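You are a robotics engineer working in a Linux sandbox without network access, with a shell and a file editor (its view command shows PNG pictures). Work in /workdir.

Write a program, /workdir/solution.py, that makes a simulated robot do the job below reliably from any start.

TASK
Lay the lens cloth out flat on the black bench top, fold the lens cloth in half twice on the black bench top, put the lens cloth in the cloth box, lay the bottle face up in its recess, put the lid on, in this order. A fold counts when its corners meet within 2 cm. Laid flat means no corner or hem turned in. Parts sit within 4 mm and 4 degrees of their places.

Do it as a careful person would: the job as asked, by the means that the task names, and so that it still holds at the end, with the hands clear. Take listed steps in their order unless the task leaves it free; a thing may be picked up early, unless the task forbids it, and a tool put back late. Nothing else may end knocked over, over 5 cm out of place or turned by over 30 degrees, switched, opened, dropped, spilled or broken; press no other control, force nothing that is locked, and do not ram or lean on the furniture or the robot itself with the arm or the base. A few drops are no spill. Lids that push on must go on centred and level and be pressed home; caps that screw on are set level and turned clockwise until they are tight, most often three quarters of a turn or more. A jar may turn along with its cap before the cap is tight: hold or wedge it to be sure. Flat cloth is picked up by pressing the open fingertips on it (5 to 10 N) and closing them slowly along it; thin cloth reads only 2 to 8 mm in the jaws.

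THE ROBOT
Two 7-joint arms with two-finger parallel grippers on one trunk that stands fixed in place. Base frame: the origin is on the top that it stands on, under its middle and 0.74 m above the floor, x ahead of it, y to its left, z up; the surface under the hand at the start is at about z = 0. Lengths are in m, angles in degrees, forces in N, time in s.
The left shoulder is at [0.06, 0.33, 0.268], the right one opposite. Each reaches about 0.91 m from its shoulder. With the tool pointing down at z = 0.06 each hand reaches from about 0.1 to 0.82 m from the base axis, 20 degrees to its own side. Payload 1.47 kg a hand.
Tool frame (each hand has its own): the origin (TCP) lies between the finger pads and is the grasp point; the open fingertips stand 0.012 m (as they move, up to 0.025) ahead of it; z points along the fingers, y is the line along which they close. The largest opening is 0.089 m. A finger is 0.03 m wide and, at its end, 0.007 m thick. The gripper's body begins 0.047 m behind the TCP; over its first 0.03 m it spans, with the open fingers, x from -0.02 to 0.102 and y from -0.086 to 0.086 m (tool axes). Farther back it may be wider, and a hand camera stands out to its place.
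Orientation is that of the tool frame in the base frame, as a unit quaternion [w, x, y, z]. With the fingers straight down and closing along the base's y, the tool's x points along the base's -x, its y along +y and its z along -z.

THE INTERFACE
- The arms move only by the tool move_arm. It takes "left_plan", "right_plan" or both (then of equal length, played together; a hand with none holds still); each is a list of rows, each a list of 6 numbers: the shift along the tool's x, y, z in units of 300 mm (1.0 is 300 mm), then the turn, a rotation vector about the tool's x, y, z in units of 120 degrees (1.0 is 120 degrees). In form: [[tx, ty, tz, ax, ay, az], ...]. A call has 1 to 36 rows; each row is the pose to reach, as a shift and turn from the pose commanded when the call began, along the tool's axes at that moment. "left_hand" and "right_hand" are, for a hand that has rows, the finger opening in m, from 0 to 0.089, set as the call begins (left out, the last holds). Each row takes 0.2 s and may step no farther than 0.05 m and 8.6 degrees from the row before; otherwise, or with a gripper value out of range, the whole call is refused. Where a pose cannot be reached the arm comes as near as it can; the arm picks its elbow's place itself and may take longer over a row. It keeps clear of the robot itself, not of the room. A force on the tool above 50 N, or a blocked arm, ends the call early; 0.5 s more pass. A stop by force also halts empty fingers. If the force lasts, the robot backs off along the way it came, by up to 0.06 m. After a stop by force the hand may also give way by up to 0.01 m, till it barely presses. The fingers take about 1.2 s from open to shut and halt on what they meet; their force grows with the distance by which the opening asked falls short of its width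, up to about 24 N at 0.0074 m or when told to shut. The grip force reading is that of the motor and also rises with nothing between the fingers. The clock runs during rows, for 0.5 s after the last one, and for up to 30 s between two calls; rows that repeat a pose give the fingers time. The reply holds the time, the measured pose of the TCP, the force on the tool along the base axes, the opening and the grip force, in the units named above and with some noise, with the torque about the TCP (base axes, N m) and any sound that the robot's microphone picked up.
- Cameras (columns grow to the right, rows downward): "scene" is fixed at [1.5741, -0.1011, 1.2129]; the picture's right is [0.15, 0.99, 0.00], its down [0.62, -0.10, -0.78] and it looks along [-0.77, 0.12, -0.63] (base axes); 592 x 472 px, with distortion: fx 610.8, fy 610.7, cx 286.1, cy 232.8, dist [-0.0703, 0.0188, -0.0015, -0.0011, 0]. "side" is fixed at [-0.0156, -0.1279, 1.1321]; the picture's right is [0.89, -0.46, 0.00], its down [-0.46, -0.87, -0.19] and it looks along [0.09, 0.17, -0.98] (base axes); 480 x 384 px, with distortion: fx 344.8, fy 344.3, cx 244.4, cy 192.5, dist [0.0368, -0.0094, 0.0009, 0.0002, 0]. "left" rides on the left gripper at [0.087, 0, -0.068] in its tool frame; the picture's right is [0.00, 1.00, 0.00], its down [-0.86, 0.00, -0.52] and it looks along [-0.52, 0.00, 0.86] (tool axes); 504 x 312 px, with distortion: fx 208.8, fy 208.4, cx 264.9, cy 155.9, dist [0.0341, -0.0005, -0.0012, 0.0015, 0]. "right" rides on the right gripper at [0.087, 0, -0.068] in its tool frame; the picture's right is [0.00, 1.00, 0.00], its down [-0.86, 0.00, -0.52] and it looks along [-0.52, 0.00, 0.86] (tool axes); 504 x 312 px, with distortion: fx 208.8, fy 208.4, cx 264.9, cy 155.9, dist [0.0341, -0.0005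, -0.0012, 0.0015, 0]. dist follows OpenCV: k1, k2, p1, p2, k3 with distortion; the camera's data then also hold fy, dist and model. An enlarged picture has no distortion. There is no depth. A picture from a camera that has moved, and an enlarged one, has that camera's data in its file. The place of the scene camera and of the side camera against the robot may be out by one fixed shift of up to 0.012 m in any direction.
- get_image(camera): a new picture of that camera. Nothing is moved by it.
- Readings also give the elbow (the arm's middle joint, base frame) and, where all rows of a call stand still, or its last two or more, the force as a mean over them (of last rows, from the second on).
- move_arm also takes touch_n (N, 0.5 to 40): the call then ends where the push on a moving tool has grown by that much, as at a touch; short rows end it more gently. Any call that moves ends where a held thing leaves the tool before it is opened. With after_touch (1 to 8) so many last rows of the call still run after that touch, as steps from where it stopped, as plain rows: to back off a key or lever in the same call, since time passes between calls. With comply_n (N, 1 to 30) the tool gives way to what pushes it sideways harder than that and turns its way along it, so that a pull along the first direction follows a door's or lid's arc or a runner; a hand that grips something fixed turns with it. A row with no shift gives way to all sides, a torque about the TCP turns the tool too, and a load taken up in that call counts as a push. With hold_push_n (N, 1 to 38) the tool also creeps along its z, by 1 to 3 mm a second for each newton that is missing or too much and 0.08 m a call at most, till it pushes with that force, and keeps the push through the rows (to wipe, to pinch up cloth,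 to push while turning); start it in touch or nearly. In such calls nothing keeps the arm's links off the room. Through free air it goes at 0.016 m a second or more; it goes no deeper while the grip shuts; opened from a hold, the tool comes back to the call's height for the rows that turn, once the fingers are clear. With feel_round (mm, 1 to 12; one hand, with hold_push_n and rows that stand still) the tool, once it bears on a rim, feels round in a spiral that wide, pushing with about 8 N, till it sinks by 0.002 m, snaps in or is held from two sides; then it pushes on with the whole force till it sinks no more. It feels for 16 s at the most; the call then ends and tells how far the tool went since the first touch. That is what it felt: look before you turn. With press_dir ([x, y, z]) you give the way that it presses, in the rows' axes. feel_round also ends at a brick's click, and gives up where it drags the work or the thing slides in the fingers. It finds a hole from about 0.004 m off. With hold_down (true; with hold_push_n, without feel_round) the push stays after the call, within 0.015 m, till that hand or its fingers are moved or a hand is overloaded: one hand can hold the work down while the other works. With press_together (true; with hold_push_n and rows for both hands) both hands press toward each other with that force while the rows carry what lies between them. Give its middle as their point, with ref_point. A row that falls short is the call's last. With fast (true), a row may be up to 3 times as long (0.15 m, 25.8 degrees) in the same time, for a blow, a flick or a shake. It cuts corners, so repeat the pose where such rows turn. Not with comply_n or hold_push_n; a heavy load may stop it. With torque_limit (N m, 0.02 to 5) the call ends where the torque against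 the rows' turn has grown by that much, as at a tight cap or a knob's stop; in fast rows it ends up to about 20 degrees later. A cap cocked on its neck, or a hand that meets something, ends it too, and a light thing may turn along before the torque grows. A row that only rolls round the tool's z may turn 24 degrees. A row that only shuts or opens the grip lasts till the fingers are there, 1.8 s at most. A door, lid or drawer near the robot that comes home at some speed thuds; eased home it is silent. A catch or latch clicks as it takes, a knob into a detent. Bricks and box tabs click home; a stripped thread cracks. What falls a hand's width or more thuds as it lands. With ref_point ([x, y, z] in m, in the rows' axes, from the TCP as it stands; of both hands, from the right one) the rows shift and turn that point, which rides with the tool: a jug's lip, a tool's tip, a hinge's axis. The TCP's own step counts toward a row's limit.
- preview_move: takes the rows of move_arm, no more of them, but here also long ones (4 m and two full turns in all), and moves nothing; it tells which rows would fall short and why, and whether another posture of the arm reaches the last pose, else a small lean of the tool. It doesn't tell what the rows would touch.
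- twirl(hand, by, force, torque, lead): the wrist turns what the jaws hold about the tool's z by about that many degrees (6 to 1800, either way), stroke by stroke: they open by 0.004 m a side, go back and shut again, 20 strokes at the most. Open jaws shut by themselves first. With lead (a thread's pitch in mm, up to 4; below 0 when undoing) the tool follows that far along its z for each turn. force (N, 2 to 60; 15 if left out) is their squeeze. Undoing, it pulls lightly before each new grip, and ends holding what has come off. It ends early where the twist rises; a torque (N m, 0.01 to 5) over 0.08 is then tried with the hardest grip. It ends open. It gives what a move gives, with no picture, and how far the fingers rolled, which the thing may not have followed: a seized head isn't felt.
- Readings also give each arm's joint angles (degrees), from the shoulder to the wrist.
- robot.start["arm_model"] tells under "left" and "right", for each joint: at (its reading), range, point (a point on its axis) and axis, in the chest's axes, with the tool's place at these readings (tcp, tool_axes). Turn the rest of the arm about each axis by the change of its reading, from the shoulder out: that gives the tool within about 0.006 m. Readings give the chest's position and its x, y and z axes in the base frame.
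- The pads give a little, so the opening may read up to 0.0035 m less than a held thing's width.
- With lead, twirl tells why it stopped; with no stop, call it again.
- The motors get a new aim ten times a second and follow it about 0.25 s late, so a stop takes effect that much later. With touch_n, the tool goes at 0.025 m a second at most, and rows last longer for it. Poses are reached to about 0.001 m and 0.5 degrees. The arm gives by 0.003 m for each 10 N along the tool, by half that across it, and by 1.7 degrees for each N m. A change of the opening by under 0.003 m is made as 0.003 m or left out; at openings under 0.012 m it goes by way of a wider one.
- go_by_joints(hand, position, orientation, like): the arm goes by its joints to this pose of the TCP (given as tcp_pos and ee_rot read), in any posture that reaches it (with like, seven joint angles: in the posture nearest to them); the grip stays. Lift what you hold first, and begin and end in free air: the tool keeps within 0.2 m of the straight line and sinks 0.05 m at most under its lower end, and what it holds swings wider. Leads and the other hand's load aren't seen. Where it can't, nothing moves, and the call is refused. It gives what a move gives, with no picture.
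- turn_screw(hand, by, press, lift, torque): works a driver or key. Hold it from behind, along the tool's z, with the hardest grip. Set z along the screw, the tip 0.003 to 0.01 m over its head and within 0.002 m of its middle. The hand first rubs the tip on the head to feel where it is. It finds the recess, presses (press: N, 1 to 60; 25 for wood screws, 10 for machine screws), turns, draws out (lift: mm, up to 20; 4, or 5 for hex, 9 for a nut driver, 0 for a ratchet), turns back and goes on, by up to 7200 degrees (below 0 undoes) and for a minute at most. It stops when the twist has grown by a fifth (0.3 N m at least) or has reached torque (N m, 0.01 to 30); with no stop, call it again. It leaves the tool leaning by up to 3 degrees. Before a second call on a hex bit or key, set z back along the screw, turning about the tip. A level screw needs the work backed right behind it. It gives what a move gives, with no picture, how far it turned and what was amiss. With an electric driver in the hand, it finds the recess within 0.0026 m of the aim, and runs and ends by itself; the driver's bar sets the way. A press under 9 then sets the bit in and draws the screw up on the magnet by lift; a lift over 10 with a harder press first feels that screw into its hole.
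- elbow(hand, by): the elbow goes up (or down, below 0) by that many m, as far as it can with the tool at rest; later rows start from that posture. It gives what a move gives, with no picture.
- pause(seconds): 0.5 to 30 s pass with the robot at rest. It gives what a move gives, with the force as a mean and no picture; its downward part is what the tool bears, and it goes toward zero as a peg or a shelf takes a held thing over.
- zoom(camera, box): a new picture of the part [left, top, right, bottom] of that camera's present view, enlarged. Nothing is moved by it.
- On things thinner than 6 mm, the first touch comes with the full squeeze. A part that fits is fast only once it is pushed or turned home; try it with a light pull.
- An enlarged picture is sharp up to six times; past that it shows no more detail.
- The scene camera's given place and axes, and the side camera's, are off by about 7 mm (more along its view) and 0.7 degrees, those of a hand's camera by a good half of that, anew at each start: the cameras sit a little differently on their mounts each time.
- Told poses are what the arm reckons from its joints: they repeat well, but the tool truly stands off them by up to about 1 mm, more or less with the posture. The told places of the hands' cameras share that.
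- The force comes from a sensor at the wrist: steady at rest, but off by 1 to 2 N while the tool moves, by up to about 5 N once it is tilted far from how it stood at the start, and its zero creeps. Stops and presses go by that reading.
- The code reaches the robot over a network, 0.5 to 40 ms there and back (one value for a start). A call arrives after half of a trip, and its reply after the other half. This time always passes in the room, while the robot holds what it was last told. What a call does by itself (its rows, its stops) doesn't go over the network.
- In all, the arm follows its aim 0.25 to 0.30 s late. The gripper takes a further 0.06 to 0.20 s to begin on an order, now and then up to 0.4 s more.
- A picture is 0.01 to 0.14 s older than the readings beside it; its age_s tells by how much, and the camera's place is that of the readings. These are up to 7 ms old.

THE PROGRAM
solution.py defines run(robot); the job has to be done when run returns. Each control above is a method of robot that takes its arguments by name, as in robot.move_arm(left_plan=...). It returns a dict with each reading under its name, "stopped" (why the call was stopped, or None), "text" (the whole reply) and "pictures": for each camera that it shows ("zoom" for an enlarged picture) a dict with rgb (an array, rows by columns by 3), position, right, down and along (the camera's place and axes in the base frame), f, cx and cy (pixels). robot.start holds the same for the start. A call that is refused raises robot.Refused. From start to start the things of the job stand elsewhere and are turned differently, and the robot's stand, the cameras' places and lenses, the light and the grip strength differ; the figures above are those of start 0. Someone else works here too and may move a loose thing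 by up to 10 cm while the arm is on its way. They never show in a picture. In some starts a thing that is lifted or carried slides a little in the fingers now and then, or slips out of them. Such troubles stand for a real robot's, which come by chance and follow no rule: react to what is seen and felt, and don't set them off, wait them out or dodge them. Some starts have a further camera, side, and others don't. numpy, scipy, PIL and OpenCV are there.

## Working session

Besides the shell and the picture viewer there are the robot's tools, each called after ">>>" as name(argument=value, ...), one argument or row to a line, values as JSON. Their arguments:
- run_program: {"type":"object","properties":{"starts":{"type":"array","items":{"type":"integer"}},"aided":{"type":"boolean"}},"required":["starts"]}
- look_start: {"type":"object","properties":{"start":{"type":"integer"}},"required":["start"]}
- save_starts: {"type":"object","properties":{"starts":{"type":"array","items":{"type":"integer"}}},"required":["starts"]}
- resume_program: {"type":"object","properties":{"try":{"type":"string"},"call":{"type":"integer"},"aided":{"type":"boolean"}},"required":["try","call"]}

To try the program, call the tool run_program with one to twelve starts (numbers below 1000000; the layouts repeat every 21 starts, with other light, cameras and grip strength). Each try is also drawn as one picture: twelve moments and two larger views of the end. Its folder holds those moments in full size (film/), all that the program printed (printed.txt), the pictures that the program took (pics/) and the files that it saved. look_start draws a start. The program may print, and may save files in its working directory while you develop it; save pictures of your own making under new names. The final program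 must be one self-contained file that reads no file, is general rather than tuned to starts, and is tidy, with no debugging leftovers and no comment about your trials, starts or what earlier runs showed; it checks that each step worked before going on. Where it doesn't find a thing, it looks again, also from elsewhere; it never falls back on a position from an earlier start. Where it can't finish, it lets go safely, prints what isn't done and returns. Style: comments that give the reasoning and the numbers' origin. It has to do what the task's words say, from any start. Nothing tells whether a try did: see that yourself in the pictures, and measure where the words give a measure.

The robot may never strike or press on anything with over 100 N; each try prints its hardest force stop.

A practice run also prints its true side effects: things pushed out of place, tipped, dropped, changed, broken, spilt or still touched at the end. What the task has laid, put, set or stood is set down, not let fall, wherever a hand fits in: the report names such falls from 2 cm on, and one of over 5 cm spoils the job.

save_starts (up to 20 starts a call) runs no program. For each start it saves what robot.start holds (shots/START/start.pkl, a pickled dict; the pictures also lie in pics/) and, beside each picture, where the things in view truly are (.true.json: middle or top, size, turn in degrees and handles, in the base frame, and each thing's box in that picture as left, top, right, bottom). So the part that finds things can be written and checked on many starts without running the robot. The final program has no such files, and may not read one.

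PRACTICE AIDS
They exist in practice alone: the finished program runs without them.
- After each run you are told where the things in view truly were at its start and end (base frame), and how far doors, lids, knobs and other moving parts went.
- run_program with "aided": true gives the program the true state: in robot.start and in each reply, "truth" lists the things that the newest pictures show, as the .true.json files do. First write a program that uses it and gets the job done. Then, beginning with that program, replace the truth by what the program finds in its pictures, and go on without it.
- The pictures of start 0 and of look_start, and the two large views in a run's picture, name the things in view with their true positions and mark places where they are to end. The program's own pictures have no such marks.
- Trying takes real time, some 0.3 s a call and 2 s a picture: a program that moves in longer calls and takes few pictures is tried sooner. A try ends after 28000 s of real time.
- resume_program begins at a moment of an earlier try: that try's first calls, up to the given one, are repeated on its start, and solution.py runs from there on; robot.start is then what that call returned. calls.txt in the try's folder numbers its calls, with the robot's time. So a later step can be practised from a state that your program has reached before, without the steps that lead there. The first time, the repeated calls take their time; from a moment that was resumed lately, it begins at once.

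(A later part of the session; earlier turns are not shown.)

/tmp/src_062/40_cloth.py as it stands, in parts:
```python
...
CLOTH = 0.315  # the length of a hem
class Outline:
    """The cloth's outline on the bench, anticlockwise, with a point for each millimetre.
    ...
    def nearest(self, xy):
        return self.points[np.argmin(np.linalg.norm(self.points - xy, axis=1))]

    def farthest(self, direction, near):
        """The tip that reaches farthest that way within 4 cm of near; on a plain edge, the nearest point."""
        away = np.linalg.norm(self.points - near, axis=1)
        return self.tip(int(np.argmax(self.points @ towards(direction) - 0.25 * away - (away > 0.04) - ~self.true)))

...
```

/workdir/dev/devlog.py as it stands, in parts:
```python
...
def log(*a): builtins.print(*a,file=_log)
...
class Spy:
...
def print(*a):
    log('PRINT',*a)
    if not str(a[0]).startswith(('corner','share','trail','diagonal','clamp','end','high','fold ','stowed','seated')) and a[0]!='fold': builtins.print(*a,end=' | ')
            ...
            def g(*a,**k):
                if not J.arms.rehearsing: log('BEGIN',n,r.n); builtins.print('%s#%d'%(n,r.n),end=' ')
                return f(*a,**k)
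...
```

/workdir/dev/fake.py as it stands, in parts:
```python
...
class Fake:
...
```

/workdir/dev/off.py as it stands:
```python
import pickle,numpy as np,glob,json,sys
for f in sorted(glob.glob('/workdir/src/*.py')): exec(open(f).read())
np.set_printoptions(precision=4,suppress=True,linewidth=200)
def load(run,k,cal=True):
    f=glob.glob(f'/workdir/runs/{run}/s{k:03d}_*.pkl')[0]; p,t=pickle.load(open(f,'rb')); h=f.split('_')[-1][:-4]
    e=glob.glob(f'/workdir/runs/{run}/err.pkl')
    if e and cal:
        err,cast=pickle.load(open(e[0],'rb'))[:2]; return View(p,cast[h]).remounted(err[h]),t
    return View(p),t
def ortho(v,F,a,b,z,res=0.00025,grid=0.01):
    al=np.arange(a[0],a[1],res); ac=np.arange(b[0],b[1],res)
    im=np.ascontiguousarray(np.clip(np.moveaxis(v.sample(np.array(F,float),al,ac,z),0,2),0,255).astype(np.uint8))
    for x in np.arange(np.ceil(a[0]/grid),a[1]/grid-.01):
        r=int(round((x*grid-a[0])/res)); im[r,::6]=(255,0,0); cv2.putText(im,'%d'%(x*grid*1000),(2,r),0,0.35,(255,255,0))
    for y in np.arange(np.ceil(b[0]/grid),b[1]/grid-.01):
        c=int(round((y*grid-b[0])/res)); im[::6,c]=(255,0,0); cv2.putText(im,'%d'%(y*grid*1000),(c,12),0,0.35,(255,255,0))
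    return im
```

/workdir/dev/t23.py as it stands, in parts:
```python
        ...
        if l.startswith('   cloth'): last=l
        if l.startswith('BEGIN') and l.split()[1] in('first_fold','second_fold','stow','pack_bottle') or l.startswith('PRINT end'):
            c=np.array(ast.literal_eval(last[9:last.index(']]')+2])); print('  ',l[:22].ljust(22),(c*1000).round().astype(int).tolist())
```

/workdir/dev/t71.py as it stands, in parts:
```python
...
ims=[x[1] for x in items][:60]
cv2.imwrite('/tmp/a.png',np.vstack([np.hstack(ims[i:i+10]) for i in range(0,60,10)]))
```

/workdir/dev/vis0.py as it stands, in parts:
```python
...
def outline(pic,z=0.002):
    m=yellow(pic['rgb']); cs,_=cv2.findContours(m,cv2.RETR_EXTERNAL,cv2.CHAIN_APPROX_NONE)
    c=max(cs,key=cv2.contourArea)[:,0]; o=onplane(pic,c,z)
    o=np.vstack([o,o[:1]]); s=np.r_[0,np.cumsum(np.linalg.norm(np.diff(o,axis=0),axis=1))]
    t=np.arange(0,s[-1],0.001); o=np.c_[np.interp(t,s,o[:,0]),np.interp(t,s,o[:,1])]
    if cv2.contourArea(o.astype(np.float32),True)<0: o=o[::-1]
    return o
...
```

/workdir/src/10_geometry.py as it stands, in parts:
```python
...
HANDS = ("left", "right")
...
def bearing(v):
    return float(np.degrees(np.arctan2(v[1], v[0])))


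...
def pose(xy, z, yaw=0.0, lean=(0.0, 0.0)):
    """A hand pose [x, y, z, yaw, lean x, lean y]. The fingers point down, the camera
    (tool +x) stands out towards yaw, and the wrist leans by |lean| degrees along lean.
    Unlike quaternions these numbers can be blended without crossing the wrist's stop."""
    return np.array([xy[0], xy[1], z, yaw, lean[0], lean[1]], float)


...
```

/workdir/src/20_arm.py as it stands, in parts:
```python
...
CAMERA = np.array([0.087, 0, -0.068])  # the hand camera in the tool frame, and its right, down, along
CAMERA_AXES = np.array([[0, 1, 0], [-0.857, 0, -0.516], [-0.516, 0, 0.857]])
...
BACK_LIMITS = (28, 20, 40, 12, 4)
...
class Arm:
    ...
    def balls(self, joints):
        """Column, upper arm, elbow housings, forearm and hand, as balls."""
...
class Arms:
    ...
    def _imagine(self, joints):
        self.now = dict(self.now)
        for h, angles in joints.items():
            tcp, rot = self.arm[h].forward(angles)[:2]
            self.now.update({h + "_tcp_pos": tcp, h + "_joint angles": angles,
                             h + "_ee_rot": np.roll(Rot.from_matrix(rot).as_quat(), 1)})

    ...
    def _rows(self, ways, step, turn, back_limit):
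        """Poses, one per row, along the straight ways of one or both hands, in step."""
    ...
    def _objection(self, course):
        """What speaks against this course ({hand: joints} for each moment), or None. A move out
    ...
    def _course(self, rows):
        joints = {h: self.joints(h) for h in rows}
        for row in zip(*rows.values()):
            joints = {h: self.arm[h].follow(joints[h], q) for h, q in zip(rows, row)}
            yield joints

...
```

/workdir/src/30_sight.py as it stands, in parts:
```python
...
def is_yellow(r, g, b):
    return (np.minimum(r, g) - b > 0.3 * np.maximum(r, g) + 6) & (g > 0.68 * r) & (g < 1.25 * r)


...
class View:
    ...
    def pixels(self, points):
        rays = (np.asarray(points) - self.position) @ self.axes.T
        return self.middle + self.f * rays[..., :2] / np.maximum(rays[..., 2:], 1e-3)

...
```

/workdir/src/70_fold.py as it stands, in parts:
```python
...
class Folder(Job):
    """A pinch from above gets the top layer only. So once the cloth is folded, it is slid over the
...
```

```bash
cd /workdir; sed -n 440,497p runs/073_start119/log.txt | grep -v "^     " | cut -c1-220; cat > dev/t75.py <<'E'
exec(open('dev/off.py').read())
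import re
run='073_start119'
ns=sorted(int(re.search(r'/s(\d+)_',x).group(1)) for x in glob.glob('runs/'+run+'/s*_right.pkl'))
for a in [x for x in ns if x<=215][-6:]:
    v,t=load(run,a); outline=Outline(v)
    if outline.share<0.9: continue
    fit=outline.fit(CLOTH,CLOTH)
    tips = sorted((outline.farthest(bearing(corner - outline.middle), corner).xy for corner in fit.corners), key=lambda xy: xy[0])
    ends = {"right": outline.nearest(np.mean(tips[:2], axis=0)), "left": outline.nearest(np.mean(tips[2:], axis=0))}
    print(a,np.array(tips),ends,fit,t['lens cloth']['own_corners'])
E
python3 dev/t75.py
```

```text
   cloth [[0.5, -0.144, 0.001], [0.477, 0.161, 0.001], [0.166, 0.139, 0.003], [0.21, -0.152, 0.023]] 0.98 top 0.023
PRINT corner [0.158 0.142] 8 2
[#194 324s real 701] go_by_joints {}
[#195 324s real 702] zoom {'camera': 'right', 'box': [184, 43, 345, 203]}
   cloth [[0.5, -0.144, 0.001], [0.477, 0.161, 0.001], [0.166, 0.139, 0.003], [0.21, -0.152, 0.023]] 0.98 top 0.023
PRINT corner [ 0.187 -0.167] 23 10
BEGIN knead 195
[#196 326s real 703] go_by_joints {}
[#197 327s real 705] move_arm {'right_plan': 4, 'right_hand': 0.04}
[#198 329s real 708] move_arm {'right_plan': 5}
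[#199 331s real 711] move_arm {'right_plan': 7, 'touch_n': 2}
   !! ["stopped in row 6 (right hand): the force on the tool changed by as much as was asked; the commanded pose now lies on the row's line, as far along as the tool got"]
[#200 332s real 713] move_arm {'right_plan': 2, 'hold_push_n': 5, 'right_hand': 0.04}
[#201 333s real 715] move_arm {'right_plan': 1, 'hold_push_n': 5, 'right_hand': 0.012}
[#202 334s real 718] move_arm {'right_plan': 1, 'hold_push_n': 5, 'right_hand': 0.046}
[#203 336s real 719] move_arm {'right_plan': 3}
[#204 338s real 720] go_by_joints {}
[#205 339s real 721] move_arm {'right_plan': 1, 'right_hand': 0.089}
[#206 339s real 722] zoom {'camera': 'right', 'box': [140, 0, 389, 247]}
   cloth [[0.492, -0.151, 0.001], [0.471, 0.155, 0.001], [0.16, 0.132, 0.003], [0.191, -0.174, 0.003]] 0.98 top 0.01
STATE 206 0.98
PRINT share 1.00 stray 0.004 [4. 6. 7. 7.] [ 2. -2.  0.  0.]
BEGIN tend 206
[#207 343s real 725] go_by_joints {}
[#208 343s real 725] zoom {'camera': 'right', 'box': [184, 42, 345, 202]}
   cloth [[0.492, -0.151, 0.001], [0.471, 0.155, 0.001], [0.16, 0.132, 0.003], [0.191, -0.174, 0.003]] 0.98 top 0.01
PRINT corner [0.47 0.16] 3 0
[#209 347s real 727] go_by_joints {}
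[#210 347s real 728] zoom {'camera': 'right', 'box': [186, 42, 345, 201]}
   cloth [[0.492, -0.151, 0.001], [0.471, 0.155, 0.001], [0.16, 0.132, 0.003], [0.191, -0.174, 0.003]] 0.98 top 0.01
PRINT corner [0.154 0.137] 7 1
[#211 349s real 729] go_by_joints {}
[#212 352s real 731] go_by_joints {}
[#213 352s real 732] zoom {'camera': 'right', 'box': [184, 43, 345, 203]}
   cloth [[0.492, -0.151, 0.001], [0.471, 0.155, 0.001], [0.16, 0.132, 0.003], [0.191, -0.174, 0.003]] 0.98 top 0.01
PRINT corner [ 0.183 -0.175] 8 0
[#214 356s real 735] go_by_joints {}
[#215 356s real 736] zoom {'camera': 'right', 'box': [183, 42, 343, 202]}
   cloth [[0.492, -0.151, 0.001], [0.471, 0.155, 0.001], [0.16, 0.132, 0.003], [0.191, -0.174, 0.003]] 0.98 top 0.01
PRINT corner [ 0.497 -0.153] 6 0
BEGIN first_fold 215
[#216 357s real 737] go_by_joints {}
206 [[ 0.1593  0.1336]
 [ 0.1899 -0.1721]
 [ 0.47    0.1564]
 [ 0.4914 -0.1501]] {'right': array([ 0.1665, -0.0197]), 'left': array([0.483 , 0.0028])} Fit(frame=array([ 0.3261, -0.0077,  4.4913]), corners=array([[ 0.4701,  0.1605],
       [ 0.1535,  0.1366],
       [ 0.1831, -0.1741],
       [ 0.497 , -0.1537]]), stray=np.float64(0.005259812518521762), gaps=array([0.0038, 0.0065, 0.0067, 0.0067]), excess=array([ 0.0025, -0.0029, -0.0005,  0.0004])) [[0.492, -0.151, 0.001], [0.471, 0.155, 0.001], [0.16, 0.132, 0.003], [0.191, -0.174, 0.003]]
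```

View /workdir/runs/073_start119/s206_right.png

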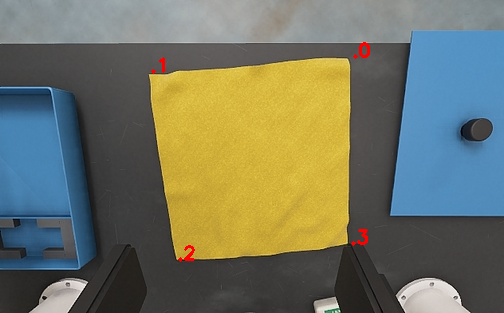

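```bash
cd /workdir; cat > dev/t76.py <<'E'
exec(open('dev/off.py').read())
import re
def masked(v):
    R=(np.linalg.inv(CAMERA_AXES)@v.axes).T; rot=Rot.from_matrix(R); tcp=v.position-rot.apply(CAMERA)
    gap=0.0445; tip=0.028-0.28*gap
    for side in (-1,1):
        corners=[[x,side*(gap+y),z] for x in (-0.019,0.019) for y,z in ((-0.004,tip),(0.012,tip),(-0.004,-0.04),(0.04,-0.04))]
        cv2.fillConvexPoly(v.blind,cv2.convexHull(v.pixels(tcp+rot.apply(corners)).astype(np.int32)),1)
    return v
n=0;bad=0
for d in sorted(glob.glob('runs/073_start*')+glob.glob('runs/067_start*')):
    L=open(d+'/log.txt').read(); s=''
    for m in re.finditer(r'STATE (\d+) .*\nPRINT share ([\d.]+)',L):
        if float(m.group(2))<0.9: continue
        v,t=load(d[5:],int(m.group(1))); o=Outline(masked(v))
        if o.points[:,0].max()>0.515: continue
        n+=1; bad+=(~o.true).any(); s+=' %d'%(~o.true).sum()
        last=(v.position,o.middle,np.degrees(np.arccos(-v.axes[2,2])))
    print(d[5:],s,last)
print(n,bad)
E
python3 dev/t76.py
```

```text
067_start102  0 0 (array([ 0.4672, -0.1229,  0.4403]), array([ 0.3135, -0.1197]), np.float64(25.046860707427193))
067_start103  0 0 0 0 0 0 0 0 (array([ 0.3788, -0.0009,  0.4455]), array([0.3339, 0.0057]), np.float64(13.036594267423695))
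067_start104  0 0 0 0 0 0 0 0 0 0 0 (array([ 0.4707, -0.1237,  0.4401]), array([ 0.3491, -0.1204]), np.float64(25.95873127401105))
067_start105  0 0 0 (array([0.3792, 0.0017, 0.4394]), array([0.3453, 0.0001]), np.float64(12.913084468777432))
067_start106  0 0 0 (array([0.3827, 0.0019, 0.441 ]), array([ 0.3447, -0.0001]), np.float64(13.45650000559885))
067_start107  0 0 (array([ 0.3747, -0.004 ,  0.4425]), array([ 0.3466, -0.0078]), np.float64(13.125170662715796))
067_start108  0 (array([ 0.4761, -0.121 ,  0.4405]), array([ 0.3341, -0.1224]), np.float64(24.75604471579603))
067_start109  0 0 0 (array([0.3831, 0.0016, 0.4415]), array([0.3322, 0.0032]), np.float64(13.252308865455118))
067_start110  7 38 40 0 0 9 0 0 0 0 0 0 0 0 0 0 0 12 3 0 0 (array([0.3833, 0.0012, 0.4391]), array([0.3542, 0.0091]), np.float64(13.14782799580712))
067_start111  0 0 0 0 0 0 0 0 0 22 0 0 0 0 0 0 0 0 (array([ 0.3812, -0.0006,  0.444 ]), array([ 0.3354, -0.0006]), np.float64(12.989786402581561))
067_start112  0 0 0 3 0 0 0 0 0 0 0 0 0 0 (array([ 0.4717, -0.1237,  0.4413]), array([ 0.347 , -0.1231]), np.float64(25.569723194658923))
067_start113  0 0 0 (array([0.3803, 0.0048, 0.4452]), array([ 0.3418, -0.0034]), np.float64(13.080349059784039))
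073_start114  11 (array([ 0.3739, -0.0257,  0.4382]), array([ 0.3317, -0.0203]), np.float64(12.912186689767273))
073_start115  0 0 0 0 0 0 0 0 0 0 0 0 23 0 0 0 0 (array([ 0.4687, -0.1248,  0.4332]), array([ 0.3468, -0.1251]), np.float64(25.079322644184106))
073_start116  0 0 0 0 2 0 0 0 (array([0.3773, 0.0013, 0.4417]), array([ 0.338 , -0.0006]), np.float64(13.595708330452583))
073_start117  0 0 6 0 0 0 0 0 0 (array([0.3818, 0.0003, 0.4409]), array([ 0.3466, -0.0024]), np.float64(13.152443618115651))
073_start118  0 0 0 (array([ 0.3746, -0.0203,  0.4446]), array([ 0.3526, -0.0147]), np.float64(12.87005204810215))
073_start119  0 0 0 0 0 0 0 0 (array([ 0.3799, -0.0037,  0.45  ]), array([0.337 , 0.0081]), np.float64(13.063758136835839))
073_start120  0 0 0 (array([ 0.4766, -0.1208,  0.4432]), array([ 0.3466, -0.1238]), np.float64(25.394014754366324))
073_start121  0 0 0 0 0 0 0 (array([0.3741, 0.003 , 0.4425]), array([ 0.3349, -0.0072]), np.float64(12.928868300791509))
073_start122  0 (array([0.379 , 0.0017, 0.4462]), array([0.3308, 0.001 ]), np.float64(12.999579633958538))
073_start123  0 0 (array([ 0.4724, -0.1246,  0.4412]), array([ 0.3309, -0.1229]), np.float64(25.129156542528744))
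073_start124  0 (array([ 0.3799, -0.0026,  0.4402]), array([0.3316, 0.0012]), np.float64(13.264935211631022))
073_start125  (array([ 0.3799, -0.0026,  0.4402]), array([0.3316, 0.0012]), np.float64(13.264935211631022))
149 12
```

```bash
cd /workdir; python3 - <<'E'
s=open('dev/t76.py').read()
s=s.replace("def masked(v):","def masked(v,u):").replace("@v.axes).T; rot=Rot.from_matrix(R); tcp=v.position","@u.axes).T; rot=Rot.from_matrix(R); tcp=u.position").replace("masked(v))","masked(v,load(d[5:],int(m.group(1)),False)[0]))").replace(",s,last)",",s)")
open('dev/t76.py','w').write(s)
E
python3 dev/t76.py
```

```text
067_start102  0 0
067_start103  0 0 0 0 0 0 0 27
067_start104  0 0 0 0 0 0 0 0 0 0 0
067_start105  0 0 0
067_start106  0 0 0
067_start107  29 33
067_start108  0
067_start109  0 0 0
067_start110  0 0 5 0 0 0 0 0 0 0 0 0 0 0 0 0 0 0 0 0 0
067_start111  0 0 0 0 0 0 9 24 0 0 10 8 17 0 0 0 13 31
067_start112  0 0 0 0 0 0 0 0 0 0 0 0 0 0
067_start113  5 0 10
073_start114  0
073_start115  0 0 0 0 0 0 0 0 0 0 0 0 0 0 0 0 0
073_start116  0 0 0 0 38 0 0 0
073_start117  0 0 0 0 0 0 0 0 0
073_start118  0 0 0
073_start119  32 57 16 61 0 0 38 40
073_start120  0 0 0
073_start121  0 0 0 10 0 0 0
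073_start122  0
073_start123  0 0
073_start124  0
073_start125 
149 21
```

```bash
cd /workdir; cat > dev/t77.py <<'E'
exec(open('dev/off.py').read())
import re
ims=[]
for run in ['067_start107','065_start82','065_start81','073_start123','073_start114','067_start102','073_start120','073_start118']:
    L=open('runs/'+run+'/log.txt').read()
    q=list(re.finditer(r'PRINT end',L))[0]
    n=int(re.findall(r'\[#(\d+) [^\]]*\] zoom',L[:q.start()])[-1])
    v,t=load(run,n); g=v.rgb.copy(); y=is_yellow(*np.moveaxis(g,2,0)); md=np.median(g[y],axis=0); g[y]=np.array([190,170,60])+(g[y]-md)/md.mean()*160*2.5
    im=np.ascontiguousarray(np.clip(g,0,255).astype(np.uint8)[:,:,::-1]); im=cv2.resize(im,(504,312))
    for i,p in enumerate(t['lens cloth']['own_corners']):
        u=(v.pixels(np.array(p))*[504/g.shape[1],312/g.shape[0]]).astype(int)
        if np.abs(u).max()<2000: cv2.circle(im,tuple(map(int,u)),2,(0,0,255),-1)
    cv2.putText(im,run,(10,20),0,0.5,(255,255,255)); ims.append(im)
cv2.imwrite('/tmp/a.png',np.vstack([np.hstack(ims[i:i+2]) for i in range(0,8,2)]))
E
python3 dev/t77.py
```

```text
(no output)
```

View /tmp/a.png

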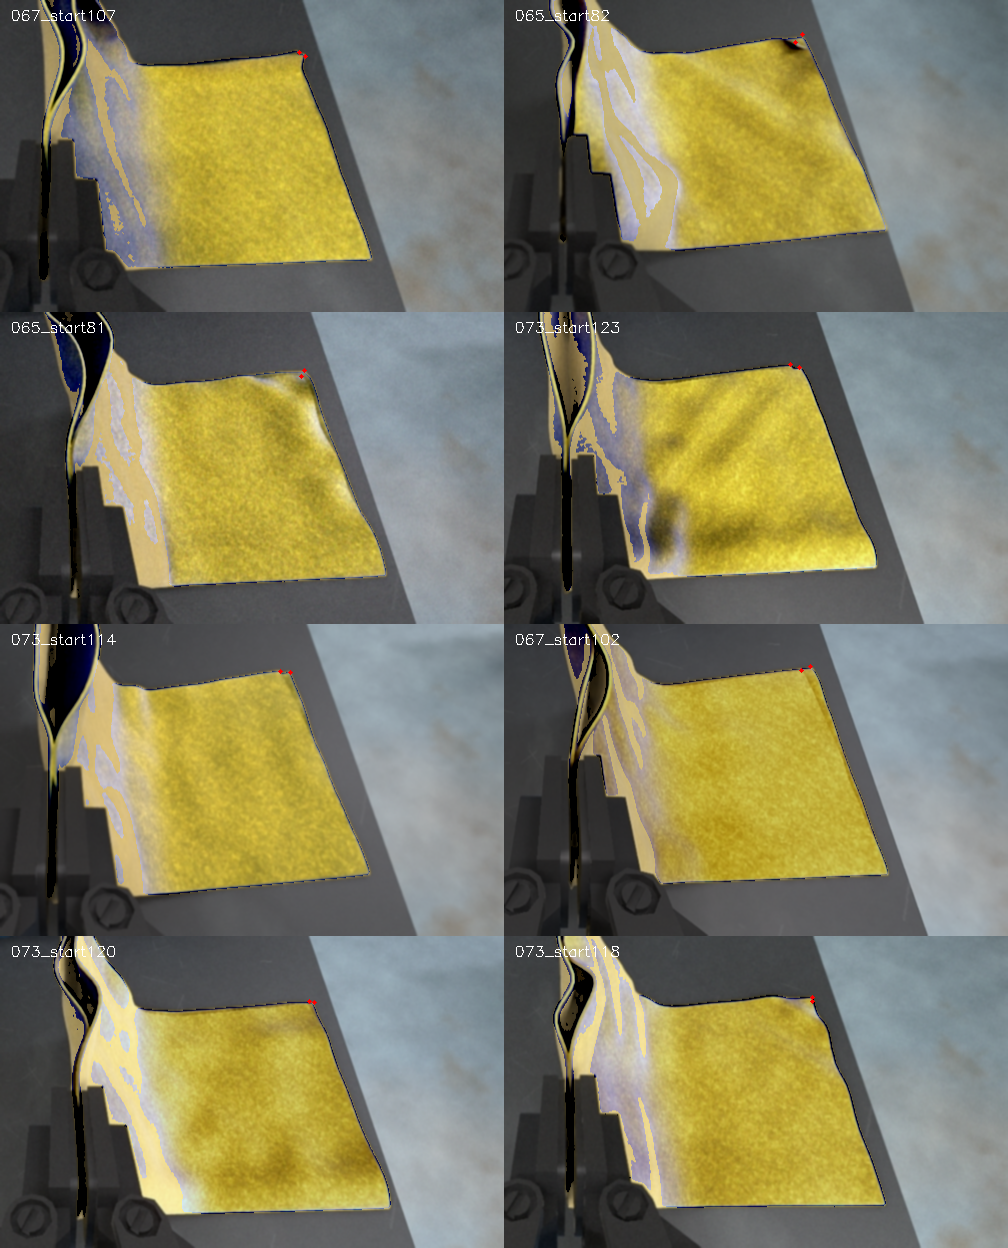

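```bash
cd /workdir; for r in 073_start116 066_start95; do grep -B26 -m1 "PRINT laying the cloth flat: the arms would meet" runs/$r/log.txt | cut -c1-180; echo; done; grep -B12 -m1 "PRINT laying the cloth flat: the left hand has no" runs/073_start115/log.txt | cut -c1-180;  grep -B12 -m1 "PRINT laying the cloth flat: stopped" runs/073_start120/log.txt | cut -c1-250
```

```text
[#370 625s real 1298] move_arm {'left_plan': 1, 'touch_n': 4}
     left [   0.434   -0.17     0.026 -179.656   -0.115    0.114] F [0.6, 0.7, 0.6] w 0.0424 0.3 j [27, 49, 33, 86, -32, 53, -108]
   !! ["stopped in row 1 (left hand): the force on the tool changed by as much as was asked; the commanded pose now lies on the row's line, as far along as the tool got"]
[#371 627s real 1300] move_arm {'left_plan': 3, 'hold_push_n': 8, 'left_hand': 0.042}
     left [   0.434   -0.17     0.025 -179.656   -0.344    0.114] F [-1.1, 2.9, 9.0] w 0.0428 1.7 j [27, 49, 33, 86, -32, 53, -108]
[#372 628s real 1302] move_arm {'left_plan': 1, 'hold_push_n': 8, 'left_hand': 0.03}
     left [   0.435   -0.171    0.026 -179.656   -0.344   -0.001] F [0.3, 0.3, 7.6] w 0.0304 1.4 j [27, 50, 33, 86, -32, 53, -108]
[#373 633s real 1312] move_arm {'left_plan': 1, 'hold_push_n': 8, 'left_hand': 0.014}
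     left [   0.435   -0.171    0.027 -179.542   -0.573    0.112] F [-0.2, 1.4, 8.0] w 0.0131 0.0 j [28, 49, 33, 86, -32, 53, -107]
[#374 639s real 1323] move_arm {'left_plan': 1, 'hold_push_n': 8, 'left_hand': 0.0}
     left [   0.435   -0.17     0.026 -179.885   -0.       0.115] F [-0.1, 1.9, 8.2] w 0.0029 5.8 j [27, 50, 33, 86, -31, 53, -108]
[#375 641s real 1326] move_arm {'left_plan': 1, 'left_hand': 0.009}
     left [  0.435  -0.17    0.027 180.     -0.      0.115] F [-0.2, 0.5, -0.5] w 0.0097 0.0 j [27, 49, 33, 86, -31, 53, -108]
[#376 646s real 1335] move_arm {'left_plan': 1, 'left_hand': 0.0}
     left [  0.435  -0.17    0.027 180.     -0.      0.115] F [0.0, 0.7, -1.0] w 0.0029 8.6 j [27, 49, 33, 86, -31, 53, -108]
[#377 648s real 1338] move_arm {'left_plan': 1}
     left [  0.433  -0.17    0.044 180.     -0.      0.115] F [-0.1, 0.7, -1.3] w 0.0029 9.1 j [27, 48, 34, 86, -31, 55, -109]
[#378 649s real 1340] move_arm {'left_plan': 2, 'right_plan': 2}
     left [  0.434  -0.17    0.089 180.     -0.      0.115] F [-0.2, 1.0, -1.1] w 0.0029 9.3 j [26, 44, 36, 85, -28, 59, -110]
     right [  0.175  -0.138   0.09  -14.477   0.998   1.49 ] F [0.8, -0.1, -0.1] w 0.0029 10.4 j [54, -37, 6, 173, 5, 45, 69]
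[#379 651s real 1344] move_arm {'left_plan': 5, 'right_plan': 5}
     left [   0.448   -0.048    0.128 -149.731    0.643   -0.182] F [-0.1, 0.7, -1.0] w 0.0029 8.5 j [11, 24, 36, 107, -16, 54, -93]
     right [ 0.216 -0.157  0.126 20.476  7.992  7.389] F [0.5, 0.0, -0.3] w 0.0029 10.3 j [54, -31, -7, 161, -3, 60, 29]
[#380 654s real 1351] move_arm {'left_plan': 7, 'right_plan': 7}
     left [   0.428    0.056    0.163 -120.411    2.145    0.172] F [-0.4, 0.4, -1.1] w 0.0029 8.8 j [2, 4, 34, 123, -1, 54, -83]
     right [ 0.29  -0.159  0.163 54.696 18.497 12.162] F [0.6, 0.3, 0.1] w 0.0029 10.7 j [54, -12, -17, 139, -2, 75, -15]
PRINT laying the cloth flat: the arms would meet

     right [ 0.199 -0.162  0.027 -0.917  2.748 -0.251] F [0.3, 0.3, 1.6] w 0.0092 0.0 j [49, -21, 0, 178, 5, 24, 45]
[#549 933s real 2093] move_arm {'right_plan': 1, 'right_hand': 0.0}
     right [ 0.199 -0.162  0.027 -0.917  2.748 -0.251] F [0.1, 0.1, 0.8] w 0.0028 10.5 j [49, -21, 0, 178, 5, 25, 45]
[#550 934s real 2095] move_arm {'right_plan': 1}
     right [ 0.197 -0.164  0.047 -0.917  3.205 -0.369] F [0.3, 0.4, 0.4] w 0.0028 10.8 j [48, -28, 0, 177, 5, 32, 45]
[#551 937s real 2103] go_by_joints {}
     left [  0.436  -0.181   0.118   2.087 -17.941  -0.212] F [-0.6, -0.4, -0.1] w 0.0456 0.1 j [59, 31, -2, 95, -20, 45, 73]
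[#552 940s real 2108] move_arm {'left_plan': 1, 'left_hand': 0.089}
     left [  0.435  -0.182   0.118   2.087 -17.941  -0.212] F [-0.6, -0.4, 0.1] w 0.0888 0.0 j [59, 31, -2, 94, -20, 45, 73]
[#553 940s real 2109] zoom {'camera': 'left', 'box': [174, 32, 355, 212]}
   cloth [[0.486, -0.187, 0.005], [0.195, -0.181, 0.012], [0.155, 0.1, 0.003], [0.459, 0.125, 0.001]] 0.95 top 0.035
[#554 946s real 2122] move_arm {'left_plan': 26, 'left_hand': 0.042}
     left [   0.469   -0.165    0.041 -174.956   -0.234    0.104] F [-0.5, -0.3, 0.2] w 0.0416 0.0 j [26, 51, 33, 80, -31, 57, -107]
[#555 947s real 2125] move_arm {'left_plan': 1, 'touch_n': 4}
     left [   0.469   -0.165    0.026 -174.956   -0.234    0.104] F [-0.2, -0.5, 0.9] w 0.0416 0.4 j [27, 52, 33, 80, -31, 55, -107]
   !! ["stopped in row 1 (left hand): the force on the tool changed by as much as was asked; the commanded pose now lies on the row's line, as far along as the tool got"]
[#556 948s real 2128] move_arm {'left_plan': 3, 'hold_push_n': 8, 'left_hand': 0.042}
     left [   0.47    -0.167    0.025 -174.956   -0.463    0.094] F [-1.4, 1.2, 8.3] w 0.0424 1.8 j [27, 53, 32, 80, -32, 55, -107]
[#557 949s real 2131] move_arm {'left_plan': 1, 'hold_push_n': 8, 'left_hand': 0.03}
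     left [   0.471   -0.166    0.027 -174.842   -0.354    0.213] F [-0.6, 1.5, 9.3] w 0.0288 1.4 j [27, 53, 33, 79, -31, 55, -107]
[#558 951s real 2134] move_arm {'left_plan': 1, 'hold_push_n': 8, 'left_hand': 0.014}
     left [   0.47    -0.167    0.027 -175.185   -0.363    0.444] F [-0.5, -0.1, 8.0] w 0.0128 1.3 j [27, 53, 33, 80, -32, 55, -107]
[#559 952s real 2138] move_arm {'left_plan': 1, 'hold_push_n': 8, 'left_hand': 0.0}
     left [   0.472   -0.169    0.03  -175.071   -0.731    1.001] F [1.0, -1.6, 9.9] w 0.0024 27.7 j [26, 52, 33, 80, -32, 55, -107]
[#560 953s real 2140] move_arm {'left_plan': 1}
     left [   0.469   -0.165    0.041 -175.185    0.105    0.234] F [-0.7, -0.5, -0.5] w 0.002 28.4 j [26, 51, 33, 80, -31, 57, -108]
PRINT laying the cloth flat: the arms would meet

[#316 519s real 1070] move_arm {'left_plan': 1}
     left [ 0.209  0.029  0.046 -2.879  6.092 -8.88 ] F [0.0, 0.3, -0.4] w 0.0 22.8 j [55, 2, 7, 146, 1, 41, 58]
[#317 521s real 1071] move_arm {'left_plan': 1, 'left_hand': 0.04}
     left [ 0.209  0.029  0.046 -2.879  6.092 -8.88 ] F [0.1, 0.4, -0.4] w 0.0399 0.1 j [55, 2, 7, 146, 1, 41, 58]
[#318 522s real 1072] move_arm {'left_plan': 1, 'fast': True}
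     left [ 0.208  0.029  0.12  -2.879  6.096 -8.766] F [-0.2, 0.1, -0.5] w 0.0399 0.0 j [55, -8, 7, 143, 3, 55, 57]
[#319 523s real 1072] go_by_joints {}
     left [  0.16    0.055   0.125  -2.881 -12.178  -0.153] F [0.4, 0.1, 0.0] w 0.0399 0.2 j [59, -30, 19, 163, -3, 42, 75]
[#320 524s real 1073] move_arm {'left_plan': 1, 'left_hand': 0.089}
     left [  0.16    0.055   0.125  -2.881 -12.064  -0.156] F [0.2, 0.2, 0.0] w 0.0889 0.1 j [59, -30, 19, 163, -3, 42, 75]
[#321 524s real 1074] zoom {'camera': 'left', 'box': [175, 33, 354, 212]}
   cloth [[0.202, 0.074, 0.001], [0.508, 0.035, 0.006], [0.477, -0.269, 0.001], [0.185, -0.218, 0.001]] 0.99 top 0.012
PRINT laying the cloth flat: the left hand has no room at [0.21 0.05]
[#73 124s real 256] move_arm {'right_plan': 1, 'hold_push_n': 8, 'right_hand': 0.03}
     right [ 0.404 -0.129  0.027 68.81   0.324 -0.473] F [-2.7, 0.5, 9.3] w 0.0304 1.9 j [34, 10, -3, 143, 2, 26, -41]
[#74 125s real 259] move_arm {'right_plan': 1, 'hold_push_n': 8, 'right_hand': 0.014}
     right [ 0.404 -0.129  0.028 68.97  -0.03  -0.159] F [-2.6, 1.0, 8.9] w 0.014 2.7 j [34, 9, -4, 144, 2, 26, -40]
[#75 126s real 263] move_arm {'right_plan': 1, 'hold_push_n': 8, 'right_hand': 0.0}
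     right [ 0.405 -0.13   0.028 68.97   0.1   -0.348] F [0.1, -0.2, 7.9] w 0.006 16.7 j [34, 9, -4, 143, 2, 26, -40]
[#76 127s real 265] move_arm {'right_plan': 1}
     right [ 0.404 -0.131  0.046 69.064  0.319 -0.059] F [-0.2, 0.2, 0.0] w 0.004 10.8 j [34, 6, -4, 143, 1, 29, -40]
[#77 129s real 273] move_arm {'left_plan': 9, 'right_plan': 9}
     left [ 0.395  0.021  0.321 34.804 -0.287  0.15 ] F [0.3, -0.7, 0.4] w 0.0 0.1 j [32, -4, 9, 107, 0, 77, 76]
     right [ 0.543 -0.191  0.321 35.022 -0.287  0.15 ] F [-0.3, 0.0, -0.6] w 0.004 10.5 j [25, 4, -9, 96, 0, 78, -19]
   !! ['stopped in row 9 (left hand): the held thing left the tool; the commanded pose is now the measured one']
PRINT laying the cloth flat: stopped in row 9 (left hand): the held thing left the tool; the commanded pose is now the measured one
```

```bash
cd /workdir; grep -h "^PRINT [a-z ]*:" runs/073_start*/log.txt runs/067_start*/log.txt | sed -e 's/[0-9.-]\+/N/g' | cut -c1-110 | sort | uniq -c | sort -rn; awk '/BEGIN stow/{c++} c>=1' runs/073_start119/log.txt | grep -v "^     " | head -120 | cut -c1-200 | grep -v "^\[#.*move_arm\|go_by"
```

```text
     75 PRINT laying the cloth flat: no tip of the cloth is in reach
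      5 PRINT folding the cloth: the fold is not neat
      4 PRINT moving the bottle: stopped in row N (right hand): the held thing left the tool; the commanded pose is no
      3 PRINT moving the lid: the lid is not in the fingers
      2 PRINT laying the cloth flat: the right hand has no room at [N N]
      2 PRINT laying the cloth flat: the left hand has no room at [N N]
      1 PRINT taking up the folded cloth: not all layers are in the fingers
      1 PRINT taking the cloth: the right hand has no room at [ N N]
      1 PRINT placing the lid: stopped in row N (left hand): the held thing left the tool; the commanded pose is now t
      1 PRINT placing the bottle: the bottle is not in the fingers
      1 PRINT moving the lid: the fingers met something above the lid
      1 PRINT moving the lid: stopped in row N (right hand): the held thing left the tool; the commanded pose is now t
      1 PRINT moving the bottle: the bottle is not in the fingers
      1 PRINT looking for the cloth: the cloth is not in view
      1 PRINT laying the cloth flat: there is too little cloth between the hands
      1 PRINT laying the cloth flat: the left hand has no room at [N  N]
      1 PRINT laying the cloth flat: the left hand has no room at [ N N]
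      1 PRINT laying the cloth flat: the arms would meet
      1 PRINT laying the cloth flat: stopped in row N (right hand): the held thing left the tool; the commanded pose i
      1 PRINT laying the cloth flat: stopped in row N (left hand): the held thing left the tool; the commanded pose is
      1 PRINT clearing the left hand: the arms would meet
BEGIN stow 755
[#759 1315s real 2900] zoom {'camera': 'left', 'box': [151, 8, 379, 236]}
   cloth [[0.491, 0.028, 0.003], [0.482, 0.039, 0.001], [0.489, 0.042, 0.013], [0.482, 0.039, 0.003]] 0.27 top 0.02
   !! ["stopped in row 1 (right hand): the force on the tool changed by as much as was asked; the commanded pose now lies on the row's line, as far along as the tool got"]
PRINT clamp left 0.0024
PRINT clamp left 0.0024
PRINT clamp left 0.0029
PRINT taking up the folded cloth: not all layers are in the fingers
[#799 1374s real 2986] zoom {'camera': 'right', 'box': [134, 0, 394, 252]}
   cloth [[0.535, 0.016, -0.025], [0.527, 0.023, -0.022], [0.55, 0.03, -0.009], [0.536, 0.027, -0.014]] 0.25 top 0.02
STATE 799 0.25
BEGIN draw 799
   !! ["stopped in row 7 (left hand): the force on the tool changed by as much as was asked; the commanded pose now lies on the row's line, as far along as the tool got"]
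[#810 1395s real 3010] zoom {'camera': 'right', 'box': [134, 0, 395, 253]}
   cloth [[0.493, 0.016, 0.002], [0.484, 0.028, 0.001], [0.49, 0.031, 0.014], [0.483, 0.028, 0.003]] 0.27 top 0.02
STATE 810 0.27
PRINT TRUE miss 0.019
[[0.493 0.016 0.002]
 [0.484 0.028 0.001]
 [0.49  0.031 0.014]
 [0.483 0.028 0.003]]
PRINT fold [ 0.413 -0.045 89.897] 0.0056 [1. 2. 8. 2.] [2. 7. 8. 2.]
BEGIN stow 810
[#814 1401s real 3014] zoom {'camera': 'left', 'box': [150, 8, 378, 236]}
   cloth [[0.493, 0.016, 0.002], [0.484, 0.028, 0.001], [0.49, 0.031, 0.014], [0.483, 0.028, 0.003]] 0.27 top 0.02
   !! ["stopped in row 1 (right hand): the force on the tool changed by as much as was asked; the commanded pose now lies on the row's line, as far along as the tool got"]
PRINT clamp left 0.0048
[#837 1450s real 3092] zoom {'camera': 'left', 'box': [151, 8, 379, 236]}
   cloth [[0.423, 0.442, 0.006], [0.412, 0.465, 0.01], [0.423, 0.447, 0.02], [0.414, 0.45, 0.012]] 0.19 top 0.044
[#839 1451s real 3093] zoom {'camera': 'left', 'box': [177, 34, 352, 209]}
   cloth [[0.423, 0.442, 0.006], [0.412, 0.465, 0.01], [0.423, 0.447, 0.02], [0.414, 0.45, 0.012]] 0.19 top 0.044
PRINT TRUE miss 0.026
[[0.423 0.442 0.006]
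 [0.412 0.465 0.01 ]
 [0.423 0.447 0.02 ]
 [0.414 0.45  0.012]]
PRINT fold [ 0.334  0.388 78.991] 0.0145 [ 2. 38.  3. 34.] [  0.  41.  44. -40.]
PRINT folding the cloth: the fold is not neat
[#843 1457s real 3097] zoom {'camera': 'right', 'box': [140, 0, 389, 246]}
```

```bash
cd /workdir; cat dev/fake.py; cat dev/t37.py; cat dev/t11.py; python3 - <<'E'
import cv2,numpy as np
ims=[cv2.resize(cv2.imread('runs/073_start119/s%s.png'%k),(504,312)) for k in ['810_right','839_left','843_right']]
import glob
ims.append(cv2.resize(cv2.imread(sorted(glob.glob('runs/067_start105/s*_right.png'))[-1]),(504,312)))
cv2.imwrite('/tmp/a.png',np.vstack([np.hstack(ims[:2]),np.hstack(ims[2:])]))
E
```

```text
exec(open('/workdir/dev/off.py').read())
class Fake:
    class Refused(Exception): pass
    def __init__(s,start=5,verbose=True):
        s.start=pickle.load(open(f'/workdir/shots/{start}/start.pkl','rb')); s.v=verbose
        ch=np.array(s.start['chest position']); s.arm={h:Arm(h,s.start['arm_model'][h],ch) for h in HANDS}
        s.j={h:np.array(s.start[h+'_joint angles'],float) for h in HANDS}; s.w={h:0.089 for h in HANDS}
    def reply(s):
        r=dict(stopped=None,text='')
        for h in HANDS:
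            p,R=s.arm[h].forward(s.j[h])[:2]; x,y,z,w=Rot.from_matrix(R).as_quat()
            r.update({h+'_tcp_pos':p,h+'_ee_rot':[w,x,y,z],h+'_joint angles':s.j[h],h+'_gripper_width':max(s.w[h],0.002),h+'_grip_force':20*(s.w[h]<0.003),h+'_mean force':[0,0,0],h+'_force':[0,0,0]})
        return r
    def get_image(s,camera): return s.start
    def go_by_joints(s,hand,like,**k): s.j[hand]=np.array(like); return s.reply()
    def elbow(s,hand,by):
        arm=s.arm[hand]; j=s.j[hand]; p,R=arm.forward(j)[:2]; q=pose_of(p,Rot.from_matrix(R))
        for _ in range(60):
            tcp,rot,pts,ax=arm.forward(j); n=np.linalg.svd(np.vstack([np.cross(ax,tcp-pts).T,ax.T]))[2][-1]
            c=[arm.follow(j+d*n,q) for d in (-3,3)]; z=[arm.forward(x)[2][3][2] for x in c]
            if max(z)<=pts[3][2]: break
            j=c[int(np.argmax(z))]
        s.j[hand]=j; return s.reply()
    def move_arm(s,**k):
        for h in HANDS:
            if h+'_plan' in k:
                p,R=s.arm[h].forward(s.j[h])[:2]; R=Rot.from_matrix(R)
                for row in k[h+'_plan']:
                    q=pose_of(p+R.apply(np.array(row[:3])*0.3),R*Rot.from_rotvec(np.array(row[3:])*120,degrees=True)); s.j[h]=s.arm[h].follow(s.j[h],q)
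                s.w[h]=k.get(h+'_hand',s.w[h])
                if s.v and len(k[h+'_plan'])>3: print('  ',h,q.round(2),s.j[h].round().astype(int),'room %.3f'%s.arm[h].room(s.j[h]))
        return s.reply()
def job(yb,verbose=False):
    J=Job(Fake(verbose=verbose)); J.park(); J.things.update({BOX:np.array([0.305,yb+0.35,0])})
    J.place=np.array([0.3425,min(0.0,yb+0.35-0.3025)])
    def take(hand,tip,bites=None):
        A=J.arms; yaw=J._closing_yaw(hand,tip.xy,tip.inward); A.hop(hand,A.view_pose(hand,tip.xy,0.21,[yaw]))
        xy=tip.xy+0.016*towards(tip.inward); J.pinch({hand:(xy,yaw)},0.04); print('   take',hand,A.at(hand).round(2)); return tip
    J.take=take
    return J

def layout(s):
    T={}
    for f in glob.glob(f'/workdir/shots/{s}/pics/*.true.json'):
        for t in json.load(open(f))['things']:
            if 'centre' in t: T[t['name']]=t
    l=T['box lid']; b=T['cleaner bottle']
    return T['cloth box']['centre'][1]-0.35,np.r_[l['centre'][:2],l['yaw']+90],np.r_[b['centre'][:2],b['yaw']]
def where(t):
    import traceback; return str(t)+' '+str([(f.name,f.lineno) for f in traceback.extract_tb(t.__traceback__)][1:4])
def why(A,h,j):
    arm=A.arm[h]; b=arm.balls(j)
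    d=dict(wall=(b[:,0]-WALL_X-b[:,3]),pole=np.hypot(b[:,0],b[:,1])-POLE_RADIUS-b[:,3])
    o={k:(round(v.min(),3),int(v.argmin())) for k,v in d.items()}; o['col']=round(gap_between(b[:4],b[-7:]),3); o['cam']=round(b[-1,2]-b[-1,3],3); o['all']=round(A.room(h,j),3); o['gap']=round(A.gap({h:j}),3)
    return {k:(tuple(map(float,v)) if isinstance(v,tuple) else float(v)) for k,v in o.items()}
exec(open('/workdir/dev/fake.py').read())
import builtins,time
print=lambda *a:None
for yb in (-0.17,-0.07,0.03,0.18):
    J=Folder(Fake(verbose=False)); J.park(); A=J.arms; J.things[BOX]=np.array([0.305,yb+0.35,0]); J.place=np.array([0.3475,min(0.0,yb+0.245-0.1975)])
    J.things[LID]=np.array([0.385,min(J.place[1]-0.345,J.lane-0.287),0]); A.rehearsing=True
    def tr(f,*a):
        b=A.now
        try: f(*a); r='ok'
        except Trouble as e: r=where(e)
        q=A.at('right'); A.now=b; return r,q
    C=corners_of(np.r_[J.place,0],CLOTH,CLOTH); builtins.print('==',yb)
    for nm,c in zip(('FL','NL','NR','FR'),C):
        inw=bearing(J.place-c); yaw=J._closing_yaw('right',c,inw)
        r,q=tr(lambda: J.eyes.look('right',c,0.21,0.08,yaw,yaw+180)); eye=q[:3]+rotation(q).apply(CAMERA)
        builtins.print(nm,r[:40],((c-eye[:2])/eye[2]).round(2),eye[2].round(2),[(h[0],tr(J.knead,h,c,inw,0.026)[0][:14],tr(J.tease,h,Tip(c+0.015*towards(inw),inw,90),0.014)[0][:14]) for h in HANDS])
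    tips=[Tip(c,bearing(J.place-c),90) for c in C]
    builtins.print([(w,int(wrap(bearing(c['left'].xy-c['right'].xy)-90)),tr(J.spread,c,w)[0]) for c,(w,_) in J.hems(tips,np.zeros(4),True)])
exec(open('/workdir/dev/fake.py').read())
class O:
    def __init__(s,v):
        r=corners_of(np.array([XE,LANE,0]),0.16,0.16); s.points=np.vstack([np.linspace(r[i-1],r[i],100) for i in range(4)])
Outline=O; Job=Folder; Fake.n=0
print=lambda *a:None
import builtins
for yb,XE in product((-0.17,-0.07,0.03,0.08,0.13,0.18),(0.42,0.44)):
    J=job(yb); J.place[0]=0.3475; J.eyes.snap=lambda *a:None; LANE=J.lane; J.arms.rehearsing=True
    J.things[LID]=np.array([0.385,min(J.place[1]-0.345,J.lane-0.287),0])
    J.porter.locate=lambda t,h: Sight(J.things[t],0,0)
    for n,f in (('second_fold',np.array([0.345,LANE,0])),('stow',np.array([0.415,LANE,0]))):
        try: J.park(); getattr(J,n)(f)
        except Trouble as t: builtins.print(yb,XE,n,where(t))
    if XE==0.42:
      for th,mid in ((BOTTLE,J.place),(LID,J.place-[0,0.02])):
        J.things[th]=f=np.r_[mid,th.seat[1]]; goal=np.array([0.305+th.seat[0],yb+0.35,th.seat[1]]); J.park()
        builtins.print(yb,th.name,J.porter.carry('left',th,Sight(f,0,None),[goal])); del J.things[th]
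```

View /tmp/a.png

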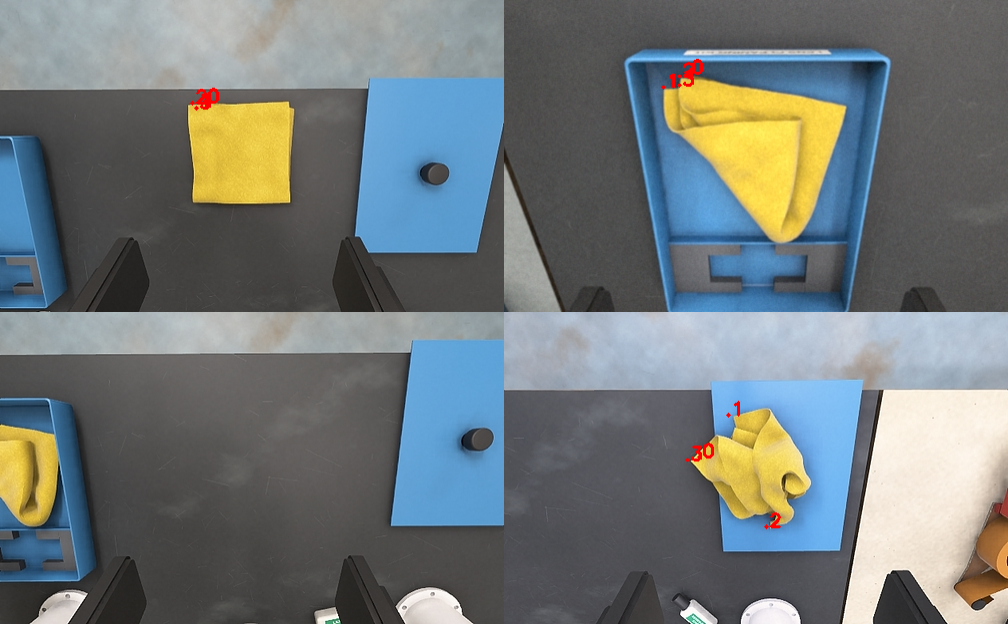

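```bash
cd /workdir; cat > dev/t78.py <<'E'
exec(open('/workdir/dev/fake.py').read())
J=Folder(Fake(verbose=False)); A=J.arms
def go(jl,jr,goal):
    A._imagine({'left':np.array(jl,float),'right':np.array(jr,float)})
    for bl in BACK_LIMITS:
        rows=A._rows({h:np.atleast_2d(goal[h]) for h in HANDS},0.045,7.5,bl)
        c=list(A._course(rows)); g=[A.gap(j) for j in c]; k=int(np.argmin(g))
        a,b=(A.arm[h].balls(c[k][h]) for h in HANDS); d=np.linalg.norm(a[:,None,:3]-b[None,:,:3],axis=2)-a[:,None,3]-b[None,:,3]
        print(bl,np.round(g,3),np.unravel_index(d.argmin(),d.shape),rows['right'][-1].round(2),A._objection(c))
go([2,4,34,123,-1,54,-83],[54,-12,-17,139,-2,75,-15],{'left':pose((0.3875,0.125),0.2,-90,(2.8,0)),'right':pose((0.3875,-0.125),0.2,90,(2.8,0))})
go([26,51,33,80,-31,57,-108],[48,-28,0,177,5,32,45],{'left':pose((0.469,-0.165),0.09,-175),'right':pose((0.197,-0.164),0.09,-1,(3,0))})
E
python3 dev/t78.py
```

```text
28 [0.017 0.011 0.008 0.008 0.013 0.02 ] (np.int64(20), np.int64(20)) [ 0.39 -0.12  0.2  90.    2.8   0.  ] the arms would meet
20 [0.017 0.011 0.008 0.008 0.013 0.02 ] (np.int64(20), np.int64(20)) [ 0.39 -0.12  0.2  90.    2.8   0.  ] the arms would meet
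40 [0.017 0.011 0.008 0.008 0.013 0.02 ] (np.int64(20), np.int64(20)) [ 0.39 -0.12  0.2  90.    2.8   0.  ] the arms would meet
12 [0.017 0.011 0.008 0.008 0.012 0.019] (np.int64(20), np.int64(20)) [ 0.39 -0.12  0.2  90.    3.22  0.27] the arms would meet
4 [0.025 0.023 0.015 0.009 0.004 0.003 0.008] (np.int64(20), np.int64(20)) [ 0.39 -0.12  0.2  90.   11.7   5.57] the arms would meet
28 [0.04  0.036] (np.int64(20), np.int64(20)) [ 0.2  -0.16  0.09 -1.    7.46  5.4 ] None
20 [0.041 0.037 0.034] (np.int64(20), np.int64(20)) [ 0.2  -0.16  0.09 -1.   12.24 11.18] None
40 [0.042 0.039] (np.int64(20), np.int64(20)) [ 0.2  -0.16  0.09 -1.    3.    0.  ] None
12 [0.041 0.038 0.036 0.035] (np.int64(20), np.int64(20)) [ 0.2  -0.16  0.09 -1.   17.01 16.96] None
4 [0.041 0.038 0.037 0.032 0.022] (np.int64(12), np.int64(19)) [ 0.2  -0.16  0.09 -1.   21.79 22.74] None
```

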